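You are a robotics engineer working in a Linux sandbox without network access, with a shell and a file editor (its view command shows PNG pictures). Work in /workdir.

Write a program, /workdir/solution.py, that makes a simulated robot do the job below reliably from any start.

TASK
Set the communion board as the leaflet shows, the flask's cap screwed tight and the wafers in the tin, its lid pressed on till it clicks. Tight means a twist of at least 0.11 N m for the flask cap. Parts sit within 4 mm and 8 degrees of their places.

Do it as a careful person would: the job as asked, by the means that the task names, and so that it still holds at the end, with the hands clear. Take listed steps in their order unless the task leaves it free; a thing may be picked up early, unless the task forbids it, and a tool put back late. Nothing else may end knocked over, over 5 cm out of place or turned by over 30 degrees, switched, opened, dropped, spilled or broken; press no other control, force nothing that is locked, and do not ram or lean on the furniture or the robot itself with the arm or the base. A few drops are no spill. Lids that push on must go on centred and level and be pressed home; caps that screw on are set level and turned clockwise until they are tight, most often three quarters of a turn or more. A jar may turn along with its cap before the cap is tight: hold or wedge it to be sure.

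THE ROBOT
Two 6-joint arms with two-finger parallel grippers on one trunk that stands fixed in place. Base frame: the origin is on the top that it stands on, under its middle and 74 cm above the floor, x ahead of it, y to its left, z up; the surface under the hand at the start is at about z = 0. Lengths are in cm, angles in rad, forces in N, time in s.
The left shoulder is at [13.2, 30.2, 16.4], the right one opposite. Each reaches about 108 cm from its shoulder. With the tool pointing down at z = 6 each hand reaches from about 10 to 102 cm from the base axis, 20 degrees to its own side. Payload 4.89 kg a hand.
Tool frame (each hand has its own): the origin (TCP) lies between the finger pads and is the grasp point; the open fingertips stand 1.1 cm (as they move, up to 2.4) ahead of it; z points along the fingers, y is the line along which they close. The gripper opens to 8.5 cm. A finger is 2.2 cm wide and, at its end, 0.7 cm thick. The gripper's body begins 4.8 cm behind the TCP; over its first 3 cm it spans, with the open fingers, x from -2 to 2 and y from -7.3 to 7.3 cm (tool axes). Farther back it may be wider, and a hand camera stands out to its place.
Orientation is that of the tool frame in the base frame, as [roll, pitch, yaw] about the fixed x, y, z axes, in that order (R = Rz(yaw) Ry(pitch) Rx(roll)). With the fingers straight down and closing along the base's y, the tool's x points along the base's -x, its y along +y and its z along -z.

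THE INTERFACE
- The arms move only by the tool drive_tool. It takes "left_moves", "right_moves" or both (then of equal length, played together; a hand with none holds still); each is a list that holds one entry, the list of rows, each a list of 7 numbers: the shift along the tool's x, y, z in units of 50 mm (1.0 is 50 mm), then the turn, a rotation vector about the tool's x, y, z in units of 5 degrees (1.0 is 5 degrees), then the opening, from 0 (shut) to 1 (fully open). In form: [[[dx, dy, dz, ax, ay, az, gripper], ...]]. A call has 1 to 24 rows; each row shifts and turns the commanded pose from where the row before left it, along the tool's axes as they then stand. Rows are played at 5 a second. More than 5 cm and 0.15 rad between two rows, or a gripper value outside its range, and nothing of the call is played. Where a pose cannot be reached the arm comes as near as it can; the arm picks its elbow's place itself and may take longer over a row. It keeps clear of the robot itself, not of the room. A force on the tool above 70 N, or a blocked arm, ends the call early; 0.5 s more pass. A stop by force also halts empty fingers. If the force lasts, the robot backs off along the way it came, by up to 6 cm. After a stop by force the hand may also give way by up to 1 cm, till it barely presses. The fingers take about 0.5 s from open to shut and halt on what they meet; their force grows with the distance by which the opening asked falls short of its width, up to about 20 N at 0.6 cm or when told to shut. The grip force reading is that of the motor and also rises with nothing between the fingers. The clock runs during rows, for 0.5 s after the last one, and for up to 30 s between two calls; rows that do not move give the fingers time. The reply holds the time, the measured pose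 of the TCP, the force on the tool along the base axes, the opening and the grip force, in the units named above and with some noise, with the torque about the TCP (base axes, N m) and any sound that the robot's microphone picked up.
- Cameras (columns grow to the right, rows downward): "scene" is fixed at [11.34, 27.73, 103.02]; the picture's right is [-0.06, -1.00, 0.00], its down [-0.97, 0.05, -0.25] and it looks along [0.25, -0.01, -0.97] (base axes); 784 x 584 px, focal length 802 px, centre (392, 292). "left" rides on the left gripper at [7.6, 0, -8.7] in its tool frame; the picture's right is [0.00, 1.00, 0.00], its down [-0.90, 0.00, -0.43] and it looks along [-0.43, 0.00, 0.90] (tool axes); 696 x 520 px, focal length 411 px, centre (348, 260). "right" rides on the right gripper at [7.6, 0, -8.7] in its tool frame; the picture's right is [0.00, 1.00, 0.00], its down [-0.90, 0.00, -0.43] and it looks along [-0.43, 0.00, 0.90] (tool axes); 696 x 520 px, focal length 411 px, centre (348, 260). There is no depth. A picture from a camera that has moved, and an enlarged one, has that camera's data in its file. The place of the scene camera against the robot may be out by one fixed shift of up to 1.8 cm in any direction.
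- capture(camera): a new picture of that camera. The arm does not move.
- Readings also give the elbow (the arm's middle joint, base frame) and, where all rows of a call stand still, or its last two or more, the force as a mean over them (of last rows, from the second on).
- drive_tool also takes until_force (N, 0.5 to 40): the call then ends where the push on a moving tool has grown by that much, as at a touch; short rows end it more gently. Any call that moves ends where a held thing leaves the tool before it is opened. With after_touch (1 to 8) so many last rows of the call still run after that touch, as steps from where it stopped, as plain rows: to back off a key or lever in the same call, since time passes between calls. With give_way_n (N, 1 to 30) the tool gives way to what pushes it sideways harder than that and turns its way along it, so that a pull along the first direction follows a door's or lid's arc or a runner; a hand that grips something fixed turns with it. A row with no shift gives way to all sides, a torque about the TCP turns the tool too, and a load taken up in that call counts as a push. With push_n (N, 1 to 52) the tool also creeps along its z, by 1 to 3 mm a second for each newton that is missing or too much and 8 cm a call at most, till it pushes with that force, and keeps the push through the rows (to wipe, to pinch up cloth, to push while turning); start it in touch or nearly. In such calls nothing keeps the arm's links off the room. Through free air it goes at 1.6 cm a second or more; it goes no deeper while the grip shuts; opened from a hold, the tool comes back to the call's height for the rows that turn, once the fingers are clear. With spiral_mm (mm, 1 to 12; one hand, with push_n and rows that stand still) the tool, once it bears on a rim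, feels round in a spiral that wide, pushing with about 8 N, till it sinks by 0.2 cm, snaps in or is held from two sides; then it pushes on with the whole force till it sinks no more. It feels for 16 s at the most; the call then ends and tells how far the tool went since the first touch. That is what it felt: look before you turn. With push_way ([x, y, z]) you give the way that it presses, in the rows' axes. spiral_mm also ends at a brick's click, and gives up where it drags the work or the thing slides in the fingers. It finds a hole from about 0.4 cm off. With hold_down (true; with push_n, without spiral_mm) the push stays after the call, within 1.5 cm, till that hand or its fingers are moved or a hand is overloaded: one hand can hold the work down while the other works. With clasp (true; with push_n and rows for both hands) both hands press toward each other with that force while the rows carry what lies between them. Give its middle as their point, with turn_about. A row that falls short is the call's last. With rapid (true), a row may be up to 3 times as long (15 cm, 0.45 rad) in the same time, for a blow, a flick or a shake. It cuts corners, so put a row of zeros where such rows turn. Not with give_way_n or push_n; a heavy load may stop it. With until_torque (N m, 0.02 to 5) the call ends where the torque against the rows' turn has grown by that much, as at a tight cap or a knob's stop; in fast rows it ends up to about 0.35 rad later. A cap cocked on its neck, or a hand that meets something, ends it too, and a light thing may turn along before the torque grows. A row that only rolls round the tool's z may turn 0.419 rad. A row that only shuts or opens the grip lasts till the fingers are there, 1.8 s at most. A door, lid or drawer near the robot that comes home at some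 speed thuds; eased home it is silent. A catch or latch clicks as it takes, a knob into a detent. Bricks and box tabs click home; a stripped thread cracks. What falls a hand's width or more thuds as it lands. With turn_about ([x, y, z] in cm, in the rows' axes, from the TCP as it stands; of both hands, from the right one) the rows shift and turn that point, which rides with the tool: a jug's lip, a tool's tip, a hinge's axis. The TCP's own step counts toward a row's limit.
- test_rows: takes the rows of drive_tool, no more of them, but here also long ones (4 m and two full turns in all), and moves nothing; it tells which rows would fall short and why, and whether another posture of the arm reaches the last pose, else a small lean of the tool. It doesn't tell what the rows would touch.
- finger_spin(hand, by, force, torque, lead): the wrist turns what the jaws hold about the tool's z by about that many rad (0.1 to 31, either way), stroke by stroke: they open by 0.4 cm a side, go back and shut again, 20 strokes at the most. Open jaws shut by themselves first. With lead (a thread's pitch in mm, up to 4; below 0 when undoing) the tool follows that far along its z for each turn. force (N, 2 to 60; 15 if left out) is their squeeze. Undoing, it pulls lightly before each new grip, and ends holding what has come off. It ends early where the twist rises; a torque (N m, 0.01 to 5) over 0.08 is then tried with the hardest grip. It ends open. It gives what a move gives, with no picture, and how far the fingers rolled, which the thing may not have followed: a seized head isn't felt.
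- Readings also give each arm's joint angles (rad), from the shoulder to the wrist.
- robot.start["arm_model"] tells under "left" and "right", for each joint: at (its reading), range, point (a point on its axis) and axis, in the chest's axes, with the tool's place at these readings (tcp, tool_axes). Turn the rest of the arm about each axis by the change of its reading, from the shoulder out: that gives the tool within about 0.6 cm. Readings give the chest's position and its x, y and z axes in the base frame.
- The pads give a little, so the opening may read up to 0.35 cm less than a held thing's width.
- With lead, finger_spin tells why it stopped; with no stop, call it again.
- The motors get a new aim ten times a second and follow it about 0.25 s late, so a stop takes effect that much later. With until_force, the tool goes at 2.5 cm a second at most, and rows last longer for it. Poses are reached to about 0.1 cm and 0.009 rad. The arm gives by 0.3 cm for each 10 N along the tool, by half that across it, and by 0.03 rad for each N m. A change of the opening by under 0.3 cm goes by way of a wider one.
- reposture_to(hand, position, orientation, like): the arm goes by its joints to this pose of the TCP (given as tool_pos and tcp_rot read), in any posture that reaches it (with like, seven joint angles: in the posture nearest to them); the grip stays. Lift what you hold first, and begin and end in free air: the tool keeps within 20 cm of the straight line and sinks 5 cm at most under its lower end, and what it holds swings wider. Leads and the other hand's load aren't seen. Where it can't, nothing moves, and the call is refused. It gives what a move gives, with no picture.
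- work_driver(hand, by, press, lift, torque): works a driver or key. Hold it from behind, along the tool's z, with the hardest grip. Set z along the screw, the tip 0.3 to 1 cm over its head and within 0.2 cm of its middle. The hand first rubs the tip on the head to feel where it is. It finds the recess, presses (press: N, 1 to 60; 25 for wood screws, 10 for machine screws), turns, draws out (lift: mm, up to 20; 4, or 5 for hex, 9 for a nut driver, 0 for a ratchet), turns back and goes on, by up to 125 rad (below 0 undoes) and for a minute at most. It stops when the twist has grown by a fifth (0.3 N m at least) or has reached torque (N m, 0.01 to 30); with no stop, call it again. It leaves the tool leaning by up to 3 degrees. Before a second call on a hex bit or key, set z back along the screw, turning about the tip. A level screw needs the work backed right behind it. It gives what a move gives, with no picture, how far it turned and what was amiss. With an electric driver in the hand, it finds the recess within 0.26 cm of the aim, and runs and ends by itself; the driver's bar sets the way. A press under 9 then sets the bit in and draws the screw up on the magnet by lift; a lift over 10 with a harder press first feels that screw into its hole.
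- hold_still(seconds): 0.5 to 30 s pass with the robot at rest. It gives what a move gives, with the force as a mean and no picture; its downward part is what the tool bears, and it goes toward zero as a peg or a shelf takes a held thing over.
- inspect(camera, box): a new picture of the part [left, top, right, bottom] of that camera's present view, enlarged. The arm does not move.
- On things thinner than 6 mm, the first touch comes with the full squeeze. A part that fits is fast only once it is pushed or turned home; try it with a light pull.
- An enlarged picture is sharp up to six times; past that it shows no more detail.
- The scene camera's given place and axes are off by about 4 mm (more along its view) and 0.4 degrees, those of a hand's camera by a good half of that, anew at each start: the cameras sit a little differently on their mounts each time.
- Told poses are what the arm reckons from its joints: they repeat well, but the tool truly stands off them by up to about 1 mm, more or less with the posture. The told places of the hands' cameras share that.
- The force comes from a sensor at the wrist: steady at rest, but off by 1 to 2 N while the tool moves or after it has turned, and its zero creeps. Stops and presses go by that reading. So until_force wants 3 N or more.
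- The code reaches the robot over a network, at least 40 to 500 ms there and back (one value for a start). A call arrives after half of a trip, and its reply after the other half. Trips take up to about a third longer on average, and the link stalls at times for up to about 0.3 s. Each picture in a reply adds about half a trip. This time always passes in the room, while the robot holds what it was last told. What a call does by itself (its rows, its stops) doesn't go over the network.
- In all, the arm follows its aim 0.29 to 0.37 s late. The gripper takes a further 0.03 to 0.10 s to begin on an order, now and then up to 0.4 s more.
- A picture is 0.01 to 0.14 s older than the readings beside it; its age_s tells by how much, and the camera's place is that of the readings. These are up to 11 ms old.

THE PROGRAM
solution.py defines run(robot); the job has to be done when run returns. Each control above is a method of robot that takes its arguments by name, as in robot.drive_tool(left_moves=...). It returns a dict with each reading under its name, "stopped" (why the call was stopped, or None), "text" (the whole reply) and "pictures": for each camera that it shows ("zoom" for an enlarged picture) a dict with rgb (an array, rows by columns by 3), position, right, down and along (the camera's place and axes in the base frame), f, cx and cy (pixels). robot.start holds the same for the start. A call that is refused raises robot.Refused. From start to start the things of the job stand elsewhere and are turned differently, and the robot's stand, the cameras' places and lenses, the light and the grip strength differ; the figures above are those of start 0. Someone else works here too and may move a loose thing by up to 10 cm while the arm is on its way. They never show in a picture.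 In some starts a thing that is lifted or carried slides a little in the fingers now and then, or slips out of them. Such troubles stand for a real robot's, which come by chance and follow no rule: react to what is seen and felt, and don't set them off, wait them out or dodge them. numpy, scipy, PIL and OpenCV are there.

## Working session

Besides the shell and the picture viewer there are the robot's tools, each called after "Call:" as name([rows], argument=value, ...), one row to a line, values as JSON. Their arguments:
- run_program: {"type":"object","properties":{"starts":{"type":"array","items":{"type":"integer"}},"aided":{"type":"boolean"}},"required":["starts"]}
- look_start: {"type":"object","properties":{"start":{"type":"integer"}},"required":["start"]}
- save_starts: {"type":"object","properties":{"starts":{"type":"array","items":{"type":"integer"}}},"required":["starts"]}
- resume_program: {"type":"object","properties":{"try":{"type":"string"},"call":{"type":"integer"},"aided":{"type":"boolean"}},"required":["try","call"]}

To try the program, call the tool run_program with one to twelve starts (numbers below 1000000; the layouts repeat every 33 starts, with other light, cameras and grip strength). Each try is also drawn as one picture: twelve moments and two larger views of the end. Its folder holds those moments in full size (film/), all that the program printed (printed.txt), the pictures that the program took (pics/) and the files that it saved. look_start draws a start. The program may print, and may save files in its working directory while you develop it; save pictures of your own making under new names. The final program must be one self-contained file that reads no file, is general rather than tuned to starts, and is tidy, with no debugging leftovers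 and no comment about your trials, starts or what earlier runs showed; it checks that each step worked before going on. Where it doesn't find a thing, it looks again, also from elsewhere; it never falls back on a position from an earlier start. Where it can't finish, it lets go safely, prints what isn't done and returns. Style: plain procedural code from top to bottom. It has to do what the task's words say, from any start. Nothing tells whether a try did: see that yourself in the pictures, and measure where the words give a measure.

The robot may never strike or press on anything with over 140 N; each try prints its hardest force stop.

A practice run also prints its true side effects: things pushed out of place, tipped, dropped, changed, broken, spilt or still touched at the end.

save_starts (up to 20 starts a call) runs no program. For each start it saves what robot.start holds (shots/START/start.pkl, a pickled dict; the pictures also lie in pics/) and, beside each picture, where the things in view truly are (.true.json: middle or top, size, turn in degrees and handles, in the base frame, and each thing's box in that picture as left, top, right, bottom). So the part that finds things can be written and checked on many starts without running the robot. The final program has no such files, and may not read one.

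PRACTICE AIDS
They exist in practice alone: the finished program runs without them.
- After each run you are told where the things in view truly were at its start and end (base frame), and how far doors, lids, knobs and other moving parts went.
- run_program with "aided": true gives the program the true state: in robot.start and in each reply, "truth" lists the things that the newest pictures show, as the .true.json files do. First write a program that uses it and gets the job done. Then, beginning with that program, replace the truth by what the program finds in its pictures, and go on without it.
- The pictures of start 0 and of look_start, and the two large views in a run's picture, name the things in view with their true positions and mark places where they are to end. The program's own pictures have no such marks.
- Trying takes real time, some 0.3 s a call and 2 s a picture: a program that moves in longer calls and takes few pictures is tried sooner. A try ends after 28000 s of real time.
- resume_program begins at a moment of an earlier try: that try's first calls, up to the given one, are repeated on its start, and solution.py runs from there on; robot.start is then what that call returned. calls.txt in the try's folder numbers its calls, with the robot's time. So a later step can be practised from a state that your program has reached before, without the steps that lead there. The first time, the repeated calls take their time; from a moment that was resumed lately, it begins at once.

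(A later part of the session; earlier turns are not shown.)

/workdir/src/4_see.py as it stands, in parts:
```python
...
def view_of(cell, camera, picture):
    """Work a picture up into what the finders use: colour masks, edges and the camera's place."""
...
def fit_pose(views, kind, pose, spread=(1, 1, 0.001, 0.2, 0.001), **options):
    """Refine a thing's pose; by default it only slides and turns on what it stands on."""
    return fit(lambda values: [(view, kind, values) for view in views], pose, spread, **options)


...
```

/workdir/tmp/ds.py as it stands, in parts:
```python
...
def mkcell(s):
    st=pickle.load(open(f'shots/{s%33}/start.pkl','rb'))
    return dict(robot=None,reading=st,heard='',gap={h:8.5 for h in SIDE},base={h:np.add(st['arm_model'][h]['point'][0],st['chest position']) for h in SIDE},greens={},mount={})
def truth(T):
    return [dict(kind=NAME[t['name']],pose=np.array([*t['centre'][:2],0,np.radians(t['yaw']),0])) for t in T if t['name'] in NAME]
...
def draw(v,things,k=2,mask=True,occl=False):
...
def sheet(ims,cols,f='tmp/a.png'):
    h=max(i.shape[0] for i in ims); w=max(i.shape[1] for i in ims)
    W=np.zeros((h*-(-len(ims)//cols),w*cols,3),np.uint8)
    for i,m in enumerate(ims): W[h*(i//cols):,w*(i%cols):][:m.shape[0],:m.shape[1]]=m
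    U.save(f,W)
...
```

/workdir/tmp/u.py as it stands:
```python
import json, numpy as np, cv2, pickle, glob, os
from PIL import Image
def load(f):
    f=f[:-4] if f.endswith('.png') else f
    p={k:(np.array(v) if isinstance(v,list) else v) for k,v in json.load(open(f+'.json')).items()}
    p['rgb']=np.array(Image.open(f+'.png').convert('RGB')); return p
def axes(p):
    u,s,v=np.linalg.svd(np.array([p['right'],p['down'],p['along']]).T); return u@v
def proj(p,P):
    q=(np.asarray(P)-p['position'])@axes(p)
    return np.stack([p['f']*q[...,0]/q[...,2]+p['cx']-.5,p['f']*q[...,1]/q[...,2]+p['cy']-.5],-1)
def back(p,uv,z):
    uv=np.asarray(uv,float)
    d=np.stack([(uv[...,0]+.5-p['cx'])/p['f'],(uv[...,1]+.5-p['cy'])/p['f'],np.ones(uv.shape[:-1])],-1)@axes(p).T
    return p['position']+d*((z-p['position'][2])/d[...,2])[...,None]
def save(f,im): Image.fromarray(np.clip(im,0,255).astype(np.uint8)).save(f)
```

```bash
cd /workdir && ls runs/012_start0/pics/*.png | xargs -n1 basename | tr '\n' ' '; cat > tmp/t3.py <<'E'
exec(open('tmp/ds.py').read())
cell=mkcell(0)
free_range=lambda c,v,s:np.full(s,999,np.float32)
def V(f):
    p=U.load(f); v=view_of(cell,'right',p); v['rgb']=p['rgb']; return v
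ims=[]
for f,k,xy in [('runs/005_start0/pics/037_zoom','flask',(18.5,16.7)),('runs/005_start0/pics/065_zoom','cap',(40.4,39.2)),('runs/011_start0/pics/217_zoom','tin',(10,24.3)),('runs/011_start0/pics/247_zoom','wafers',(48.6,23.7)),('runs/011_start0/pics/277_zoom','lid',(30.7,36.4)),('runs/011_start0/pics/326_zoom','cup',(43.1,15))]:
    v=V(f); T=truth(pickle.load(open('tmp/allt.pkl','rb'))[0])
    c=[t['pose'] for t in T if t['kind']==k and np.linalg.norm(t['pose'][:2]-xy)<3]
    p=c[0] if c else np.array([*xy,0,0,0.])
    q=fit_pose([v],k,p,spread=(1,1,.3,.001,.001),reaches=(24,16,10,6,4,3,3)); print(k,q-p)
    ims.append(draw(v,[dict(kind=k,pose=q)],1.2))
sheet(ims,3)
E
python3 tmp/t3.py
```

```text
295_right.png 315_right.png 323_zoom.png 329_zoom.png 334_zoom.png 339_zoom.png 344_zoom.png flask [ 0.019  0.07  -0.16   0.     0.   ]
cap [ 0.05   0.247 -0.571  0.     0.   ]
tin [ 0.075  0.091 -0.247 -0.    -0.   ]
wafers [-0.057  0.015 -0.049  0.    -0.   ]
lid [-0.009  0.245 -0.535 -0.     0.   ]
cup [ 0.163  0.007 -0.282 -0.    -0.   ]
```

View /workdir/tmp/a.png

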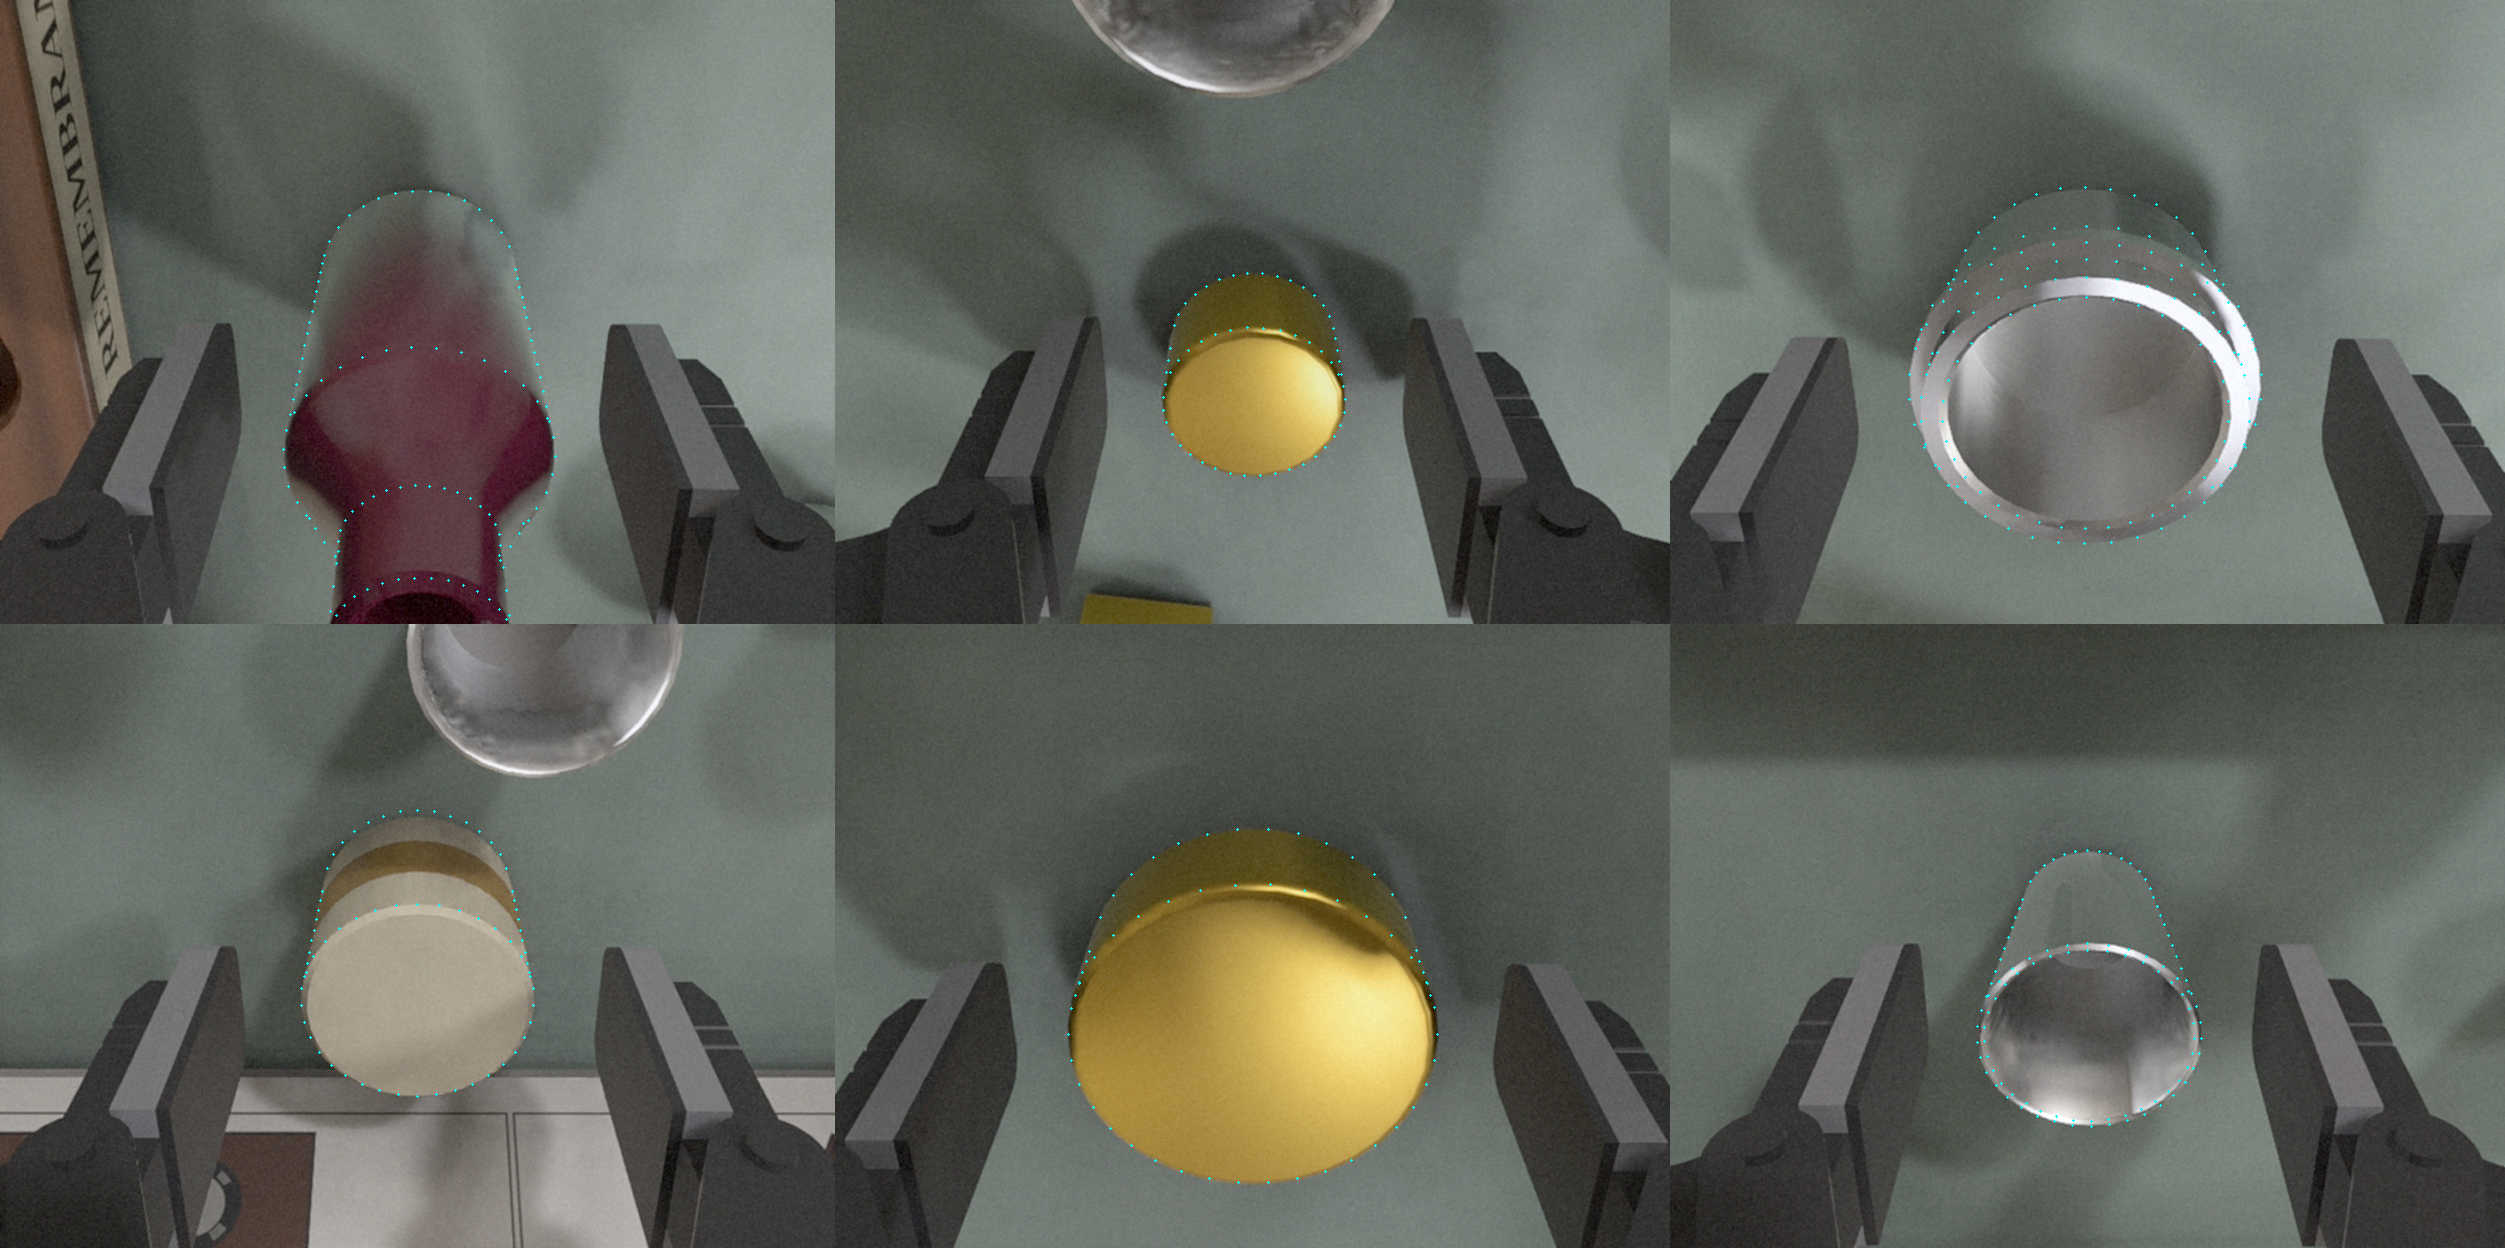

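```bash
cd /workdir && for n in 008 009 010; do echo "== $n"; sed -n '/^def run/,$p' runs/${n}_start0/solution.py; done; cut -c1-230 runs/010_start0/printed.txt | head -40; sed -n '/^def put/,/^def run/p' runs/011_start0/solution.py
```

```text
== 008
def run(robot):
    init(robot)
    h='right'
    p=np.array([33.6,23.55,10.42])
    for k in range(2):
        grip(h,.5)
        move(h,p,down(0),tag=None); move(h,p,down(2),tag=None); fine(h,p,down(3.8)); grip(h,0)
        for i in range(14):
            r=robot.drive_tool(right_moves=[[[0,0,0,0,0,.75,0]]*6],push_n=10); S['r']=r; tr(robot,r)
        p[2]=r['right_tool_pos'][2]
    grip(h,.5)
    move(h,p,down(0),tag=None); fine(h,p,down(2))
    r=call('finger_spin',h,hand=h,by=3,torque=.15,lead=2.5); tr(robot,r)
== 009
def run(robot):
    init(robot)
    h='right'
    p=np.array([33.62,23.57,10.1])
    move(h,p,down(2),tag=None); fine(h,p,down(3.8)); grip(h,0)
    for i in range(26):
        r=robot.drive_tool(right_moves=[[[0,0,0,0,0,.4,0]]*6],push_n=10 if i<18 else 13); S['r']=r; tr(robot,r)
    grip(h,.5)
== 010
def run(robot):
    init(robot)
    h='right'
    p=np.array([33.62,23.57,12.2])
    move(h,p,tag=None)
    move(h,p,down(2),tag=None); fine(h,p,down(2.5),g=1.1/8.5)
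    move(h,d=[0,0,-2],step=.1,until_force=3,tag='touch'); hold(h,1)
    g=1.1/8.5
    for f in (20,32,45):
        r=robot.drive_tool(right_moves=[[[0,0,0,0,0,0,g]]*6],push_n=f); S['r']=r; tr(robot,r)
        for i in range(7):
            r=robot.drive_tool(right_moves=[[[0,0,0,0,0,.3,g]]*6],push_n=f); S['r']=r; tr(robot,r)
    print(r['text'][-400:])
    for i in range(3): hold(h)
    r=move(h,d=[0,0,2],step=.3,still=2); tr(robot,r)
    for i in range(3): hold(h)
touch 285.7 r [33.61 23.67 11.43] yaw 2.50 F [0.7, 0.3, 0.2] T [-0.08, 0.13, -0.01] g 1.13 0.6 {'stopped': "stopped in row 12 (right hand): the force on the tool changed by as much as was asked"}
  hold 287.5 r [33.61 23.67 11.43] yaw 2.50 F [0.6, 0.3, -0.2] T [-0.08, 0.12, -0.01] g 1.13 0.1 
289.6 z 11.36 q6 -1.522 F [-2.1, -1.9, 20.5] Tz 0.0 flask -63.0 1 rel 158.0 8.2 None []
292.2 z 11.36 q6 -1.37 F [-2.0, -0.6, 19.4] Tz 0.06 flask -65.0 1 rel 152.0 8.2 None []
294.7 z 11.36 q6 -1.21 F [-1.0, -2.7, 19.9] Tz 0.08 flask -67.0 0 rel 146.0 8.2 None []
297.2 z 11.35 q6 -1.054 F [-1.3, -2.0, 20.0] Tz 0.07 flask -70.0 0 rel 144.0 8.2 None []
299.8 z 11.35 q6 -0.899 F [-0.6, -2.3, 21.1] Tz 0.09 flask -73.0 0 rel 143.0 8.2 None []
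302.2 z 11.34 q6 -0.738 F [0.1, -1.9, 19.8] Tz 0.09 flask -76.0 0 rel 142.0 8.2 None []
304.8 z 11.33 q6 -0.588 F [1.8, -2.5, 20.7] Tz 0.09 flask -78.0 0 rel 142.0 8.2 None []
307.3 z 11.35 q6 -0.429 F [2.3, -2.5, 19.3] Tz 0.08 flask -81.0 0 rel 142.0 8.2 None []
309.8 z 11.33 q6 -0.426 F [1.4, -4.2, 31.5] Tz 0.05 flask -81.0 0 rel 142.0 8.2 None []
312.3 z 11.33 q6 -0.274 F [0.4, -4.9, 31.5] Tz 0.12 flask -83.0 0 rel 136.0 8.2 None []
315.1 z 11.33 q6 -0.113 F [1.1, -4.1, 30.6] Tz 0.17 flask -86.0 0 rel 135.0 8.2 None []
317.7 z 11.32 q6 0.045 F [1.9, -4.0, 31.1] Tz 0.14 flask -89.0 0 rel 135.0 8.2 None []
320.5 z 11.32 q6 0.202 F [2.7, -3.3, 30.9] Tz 0.17 flask -92.0 0 rel 135.0 8.2 None []
323.0 z 11.32 q6 0.358 F [3.6, -4.1, 30.7] Tz 0.19 flask -95.0 0 rel 135.0 8.2 None []
325.5 z 11.31 q6 0.518 F [4.9, -4.6, 33.0] Tz 0.15 flask -98.0 1 rel 135.0 8.2 None []
328.1 z 11.32 q6 0.668 F [4.2, -4.7, 32.9] Tz 0.16 flask -101.0 1 rel 135.0 8.2 None []
330.6 z 11.29 q6 0.672 F [4.4, -5.6, 45.0] Tz 0.09 flask -101.0 1 rel 135.0 8.2 None []
333.1 z 11.32 q6 0.824 F [4.6, -6.7, 44.5] Tz 0.25 flask -104.0 1 rel 135.0 8.2 None []
335.6 z 11.32 q6 0.986 F [5.6, -8.8, 44.1] Tz 0.31 flask -107.0 1 rel 135.0 8.2 None []
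338.1 z 11.31 q6 1.14 F [6.9, -7.7, 44.7] Tz 0.28 flask -110.0 1 rel 135.0 8.2 None []
340.6 z 11.31 q6 1.297 F [8.2, -8.2, 44.3] Tz 0.27 flask -113.0 1 rel 135.0 8.2 None []
343.1 z 11.32 q6 1.454 F [6.2, -10.1, 45.2] Tz 0.28 flask -115.0 2 rel 135.0 8.2 None []
346.3 z 11.22 q6 1.613 F [7.2, -8.0, 44.2] Tz 0.14 flask -116.0 2 rel 135.0 8.2 None []
348.8 z 11.15 q6 1.772 F [5.8, -7.1, 43.8] Tz 0.2 flask -118.0 2 rel 135.0 8.2 None []
.351]
right_ft_force: [5.8, -7.1, 43.8]
right_torque: [-0.45, -0.21, 0.2]
right_finger_gap: 1.87
right_grasp_force: 9.4
right_joint angles: [0.981, 0.604, 0.0, 1.395, 2.014, 1.581, 1.772]
right_elbow: [18.8, -21.58, 51.41]
right joints allow a turn about the tool's z of: [1.222, -4.712]
chest position: [-0.0, 0.01, 16.4]
chest axes: [[1.0, 0.0, 0.0005], [0.0, 1.0, 0.0004], [-0.0005, -0.0004, 1.0]]
  hold 350.5 r [34.14 23.66 11.15] yaw -0.79 F [5.7, -6.9, 44.2] T [-0.47, -0.24, 0.14] g 1.87 9.2 
  hold 351.7 r [34.15 23.66 11.15] yaw -0.79 F [5.8, -6.9, 43.8] T [-0.44, -0.24, 0.14] g 1.87 9.2 
  hold 353.0 r [34.15 23.66 11.15] yaw -0.79 F [5.8, -6.7, 43.6] T [-0.43, -0.25, 0.12] g 1.87 8.8 
 356.0 r [33.78 23.77 11.2 ] yaw -2.07 F [3.3, 0.7, 23.1] T [-0.26, -0.21, 0.19] g 1.37 3.0 {'right hand out of reach, approached as far as the arm can': 'row 10 (row 10: joint 6 at its end (1 is at the shoulder); short by 0.1 cm 
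def put(robot,h,xy,yaw,dia,z,top,name,depth=3.5,rel=True):
    fine(h,[*xy,max(15,z+8)],down(yaw)); cap(h)
    fine(h,[*xy,z+tip(dia)+top+.6]); cap(h,[198,150,498,450])
    move(h,d=[0,0,-depth],step=.15,until_force=4,tag='insert'); tr(robot,name)
    if rel:
        grip(h,min(1,(dia+1.2)/8.5),tag='open'); move(h,d=[0,0,6],step=2,still=2,tag=None); cap(h,[198,100,498,400]); tr(robot,name)
        move(h,[*xy,max(15,z+8)],tag=None)
def run(robot):
```

```bash
cd /workdir && for n in 006 007; do echo "== $n"; sed -n '/^def run/,$p' runs/${n}_start0/solution.py; done; cut -c1-210 runs/007_start0/printed.txt | head -24;  cut -c1-210 runs/008_start0/printed.txt | head -14
```

```text
== 006
def run(robot):
    init(robot)
    h='right'
    grip(h,.5)
    p=pose(S['r'],h)[0]
    move(h,p,down(0),tag=None); fine(h,p,down(2.5)); grip(h,0); tr(robot,'juice flask','flask cap')
    for i in range(10):
        r=call('drive_tool',h,right_moves=[[[0,0,0,0,0,.5,0]]*8],push_n=8 if i<6 else 25,until_torque=.3); tr(robot,'juice flask','flask cap')
        if r['stopped']: break
    hold(h)
    grip(h,.5); tr(robot,'juice flask','flask cap')
    move(h,d=[0,0,6],tag=None)
    pick(h,[10,24.3],1.57,5.1,1.7,up=15)
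    fine(h,[*B(8.8,3),15],down(0.5)); cap(h)
    fine(h,[*B(8.8,3),1.7+tip(5.1)+3.4]); cap(h,[198,150,498,450])
    move(h,d=[0,0,-3.5],step=.15,until_force=4,tag='insert'); hold(h); cap(h)
    grip(h,.8); move(h,d=[0,0,6],step=2,still=2,tag=None); cap(h,[198,100,498,400]); tr(robot,'bread tin')
    move(h,d=[0,0,6],tag=None)
    pick(h,[48.6,23.7],0,3.5,2.6,up=15)
    fine(h,[*B(8.8,3),15],down(0.5)); cap(h)
    fine(h,[*B(8.8,3),2.6+tip(3.5)+5.2]); cap(h,[198,150,498,450])
    move(h,d=[0,0,-4.5],step=.15,until_force=4,tag='insert'); hold(h); cap(h); tr(robot,'wafer pack')
    grip(h,.6); move(h,d=[0,0,6],step=2,still=2,tag=None); cap(h,[198,100,498,400]); tr(robot,'wafer pack')
    move(h,d=[0,0,3],tag=None)
    pick(h,[30.7,36.4],1.57,5.3,.4,up=15)
    fine(h,[*B(8.8,3),15],down(0.5)); cap(h)
    fine(h,[*B(8.8,3),.4+tip(5.3)+5.5]); cap(h,[198,150,498,450])
    move(h,d=[0,0,-4.5],step=.15,until_force=4,tag='insert'); hold(h); cap(h); tr(robot,'tin lid')
    for f in (8,15,22,30,40):
        call('drive_tool',h,right_moves=[[[0,0,0,0,0,0,0]]*6],push_n=f); tr(robot,'tin lid')
    grip(h,.8); move(h,d=[0,0,6],step=2,still=2,tag=None); cap(h,[198,100,498,400]); tr(robot,'tin lid')
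== 007
def run(robot):
    init(robot)
    move('left',[5,80,50],down(1.5),tag=None); move('left',[-20,70,50],down(2.2),tag=None)
    h='right'
    grip(h,.5)
    p=pose(S['r'],h)[0]
    move(h,p,down(0),tag=None); fine(h,p,down(2.5)); grip(h,0); tr(robot,'juice flask','flask cap')
    call('drive_tool',h,right_moves=[[[0,0,0,0,0,2,0]]*10],push_n=8); tr(robot,'juice flask','flask cap')
    for i in range(4):
        r=call('drive_tool',h,right_moves=[[[0,0,0,0,0,.5,0]]*8],push_n=8); tr(robot,'juice flask','flask cap')
    for i in range(8):
        R=pose(S['r'],h)[1]; d=R.T@np.array([0,-.08,0])/5
        r=call('drive_tool',h,right_moves=[[[float(d[0]),float(d[1]),0,0,0,0,0]]+[[0,0,0,0,0,.5,0]]*5]); tr(robot,'juice flask','flask cap','communion board')
    hold(h)
    grip(h,.5); tr(robot,'juice flask','flask cap')
    move(h,d=[0,0,6],tag=None)
    pick(h,[10,24.3],1.57,5.1,1.7,up=15)
    fine(h,[*B(8.8,3),15],down(0.5)); cap(h)
    fine(h,[*B(8.8,3),1.7+tip(5.1)+3.4]); cap(h,[198,150,498,450])
    move(h,d=[0,0,-3.5],step=.15,until_force=4,tag='insert'); hold(h); cap(h)
    grip(h,.8); move(h,d=[0,0,6],step=2,still=2,tag=None); cap(h,[198,100,498,400]); tr(robot,'bread tin')
    move(h,d=[0,0,6],tag=None)
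    pick(h,[48.6,23.7],0,3.5,2.6,up=15)
    fine(h,[*B(8.8,3),15],down(0.5)); cap(h)
    fine(h,[*B(8.8,3),2.6+tip(3.5)+5.2]); cap(h,[198,150,498,450])
    move(h,d=[0,0,-4.5],step=.15,until_force=4,tag='insert'); hold(h); cap(h); tr(robot,'wafer pack')
    grip(h,.6); move(h,d=[0,0,6],step=2,still=2,tag=None); cap(h,[198,100,498,400]); tr(robot,'wafer pack')
    move(h,d=[0,0,3],tag=None)
    pick(h,[30.7,36.4],1.57,5.3,.4,up=15)
    fine(h,[*B(8.8,3),15],down(0.5)); cap(h)
    fine(h,[*B(8.8,3),.4+tip(5.3)+5.5]); cap(h,[198,150,498,450])
    move(h,d=[0,0,-4.5],step=.15,until_force=4,tag='insert'); hold(h); cap(h); tr(robot,'tin lid')
    for f in (8,15,22,30,40):
        call('drive_tool',h,right_moves=[[[0,0,0,0,0,0,0]]*6],push_n=f); tr(robot,'tin lid')
    grip(h,.8); move(h,d=[0,0,6],step=2,still=2,tag=None); cap(h,[198,100,498,400]); tr(robot,'tin lid')
grip 122.5 r [33.64 23.5  10.49] yaw -2.08 F [-0.4, 0.8, -1.9] T [-0.21, -0.14, 0.08] g 4.32 0.0 
grip 134.4 r [33.68 23.54 10.54] yaw 2.51 F [-0.2, 0.0, 0.1] T [-0.04, 0.0, -0.01] g 2.69 19.9 
    [('flask', [33.6, 23.6, 4.7], 118.0, 0), ('k cap', [33.6, 23.6, 8.7], -5.0, 0)]
drive_tool 137.8 r [33.6  23.51 10.48] yaw 0.76 F [-1.1, 0.4, 7.3] T [-0.1, -0.01, 0.03] g 2.69 19.9 
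    [('flask', [33.6, 23.6, 4.7], 116.0, 0), ('k cap', [33.6, 23.6, 8.6], -105.0, 1)]
drive_tool 140.7 r [33.59 23.52 10.47] yaw 0.41 F [-1.5, -0.8, 8.0] T [-0.23, -0.02, 0.04] g 2.69 19.7 
    [('flask', [33.6, 23.6, 4.7], 115.0, 1), ('k cap', [33.6, 23.6, 8.6], -125.0, 1)]
drive_tool 143.7 r [33.59 23.54 10.45] yaw 0.06 F [-1.7, -0.5, 7.6] T [-0.3, -0.08, 0.07] g 2.69 19.4 
    [('flask', [33.6, 23.6, 4.7], 115.0, 1), ('k cap', [33.6, 23.6, 8.6], -145.0, 1)]
drive_tool 146.6 r [33.62 23.54 10.43] yaw -0.28 F [-2.4, -0.6, 9.4] T [-0.24, -0.09, 0.04] g 2.69 19.3 
    [('flask', [33.6, 23.6, 4.7], 115.0, 1), ('k cap', [33.7, 23.6, 8.6], -165.0, 1)]
drive_tool 149.6 r [33.6  23.54 10.42] yaw -0.63 F [-1.1, 1.7, 7.3] T [-0.31, -0.06, 0.07] g 2.69 20.6 
    [('flask', [33.6, 23.6, 4.7], 114.0, 0), ('k cap', [33.6, 23.5, 8.6], 175.0, 1)]
drive_tool 152.1 r [33.61 23.54 10.41] yaw -0.86 F [-1.0, 1.7, 7.2] T [-0.27, -0.11, 0.06] g 2.69 19.8 
    [('board', [30.6, 14.3, 1.2], -90.0, 0), ('flask', [33.6, 23.5, 4.7], 114.0, 1), ('k cap', [33.7, 23.5, 8.6], 162.0, 1)]
drive_tool 154.6 r [33.63 23.49 10.41] yaw -1.07 F [-0.4, 2.5, 6.8] T [-0.16, -0.04, 0.09] g 2.69 20.0 
    [('board', [30.6, 14.3, 1.2], -90.0, 0), ('flask', [33.6, 23.5, 4.7], 113.0, 1), ('k cap', [33.7, 23.5, 8.6], 150.0, 1)]
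drive_tool 157.2 r [33.63 23.35 10.41] yaw -1.29 F [-0.6, 2.7, 6.8] T [-0.23, -0.04, 0.08] g 2.69 19.4 
    [('board', [30.6, 14.3, 1.2], -90.0, 0), ('flask', [33.6, 23.4, 4.7], 113.0, 1), ('k cap', [33.7, 23.3, 8.6], 137.0, 1)]
drive_tool 159.7 r [33.64 23.31 10.4 ] yaw -1.51 F [-0.9, 2.5, 6.5] T [-0.22, -0.05, 0.1] g 2.69 19.7 
    [('board', [30.6, 14.3, 1.2], -90.0, 0), ('flask', [33.6, 23.4, 4.7], 113.0, 2), ('k cap', [33.6, 23.3, 8.6], 125.0, 2)]
drive_tool 162.3 r [33.62 23.26 10.4 ] yaw -1.73 F [-0.7, 3.6, 6.0] T [-0.14, -0.03, 0.08] g 2.69 19.8 
    [('board', [30.6, 14.3, 1.2], -90.0, 0), ('flask', [33.6, 23.3, 4.7], 112.0, 2), ('k cap', [33.6, 23.2, 8.6], 113.0, 2)]
drive_tool 164.9 r [33.59 23.18 10.41] yaw -1.94 F [-0.6, 3.8, 6.2] T [-0.16, -0.03, 0.11] g 2.69 19.8 
grip 151.7 r [33.6  23.54 10.44] yaw -0.63 F [-0.2, 1.1, -1.5] T [-0.25, -0.09, 0.05] g 4.2 0.1 
grip 164.6 r [33.62 23.56 10.42] yaw -2.49 F [-0.3, 1.1, 0.0] T [-0.12, 0.03, -0.01] g 2.64 20.0 
166.8 z 10.4 q6 -2.423 F [-1.4, -1.6, 10.8] Tz 0.0 flask 114.0 0 rel 38.0 8.5 None []
169.3 z 10.39 q6 -2.028 F [-2.1, -2.4, 10.5] Tz 0.01 flask 113.0 0 rel 17.0 8.5 None []
171.9 z 10.37 q6 -1.641 F [-1.6, -2.3, 10.4] Tz 0.01 flask 113.0 0 rel 355.0 8.5 None []
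174.4 z 10.36 q6 -1.244 F [-2.0, -1.8, 10.1] Tz 0.03 flask 113.0 0 rel 332.0 8.5 None []
176.9 z 10.35 q6 -0.85 F [-1.6, -1.7, 10.0] Tz 0.03 flask 112.0 0 rel 310.0 8.5 None []
179.4 z 10.34 q6 -0.461 F [-1.8, -1.9, 10.8] Tz 0.03 flask 112.0 1 rel 288.0 8.5 None []
181.9 z 10.34 q6 -0.07 F [-1.5, -1.9, 10.3] Tz 0.04 flask 112.0 0 rel 265.0 8.5 None []
184.4 z 10.32 q6 0.323 F [-2.2, -1.7, 10.3] Tz 0.03 flask 112.0 0 rel 243.0 8.5 None []
186.9 z 10.31 q6 0.717 F [-1.9, -1.4, 9.4] Tz 0.05 flask 111.0 1 rel 221.0 8.5 None []
189.4 z 10.29 q6 1.107 F [-2.1, -1.8, 9.6] Tz 0.06 flask 111.0 0 rel 199.0 8.4 None []
192.0 z 10.24 q6 1.506 F [-2.0, -1.8, 9.3] Tz 0.07 flask 111.0 0 rel 176.0 8.4 None []
194.5 z 10.23 q6 1.897 F [-1.6, -0.6, 9.5] Tz 0.08 flask 111.0 0 rel 153.0 8.4 None []
```

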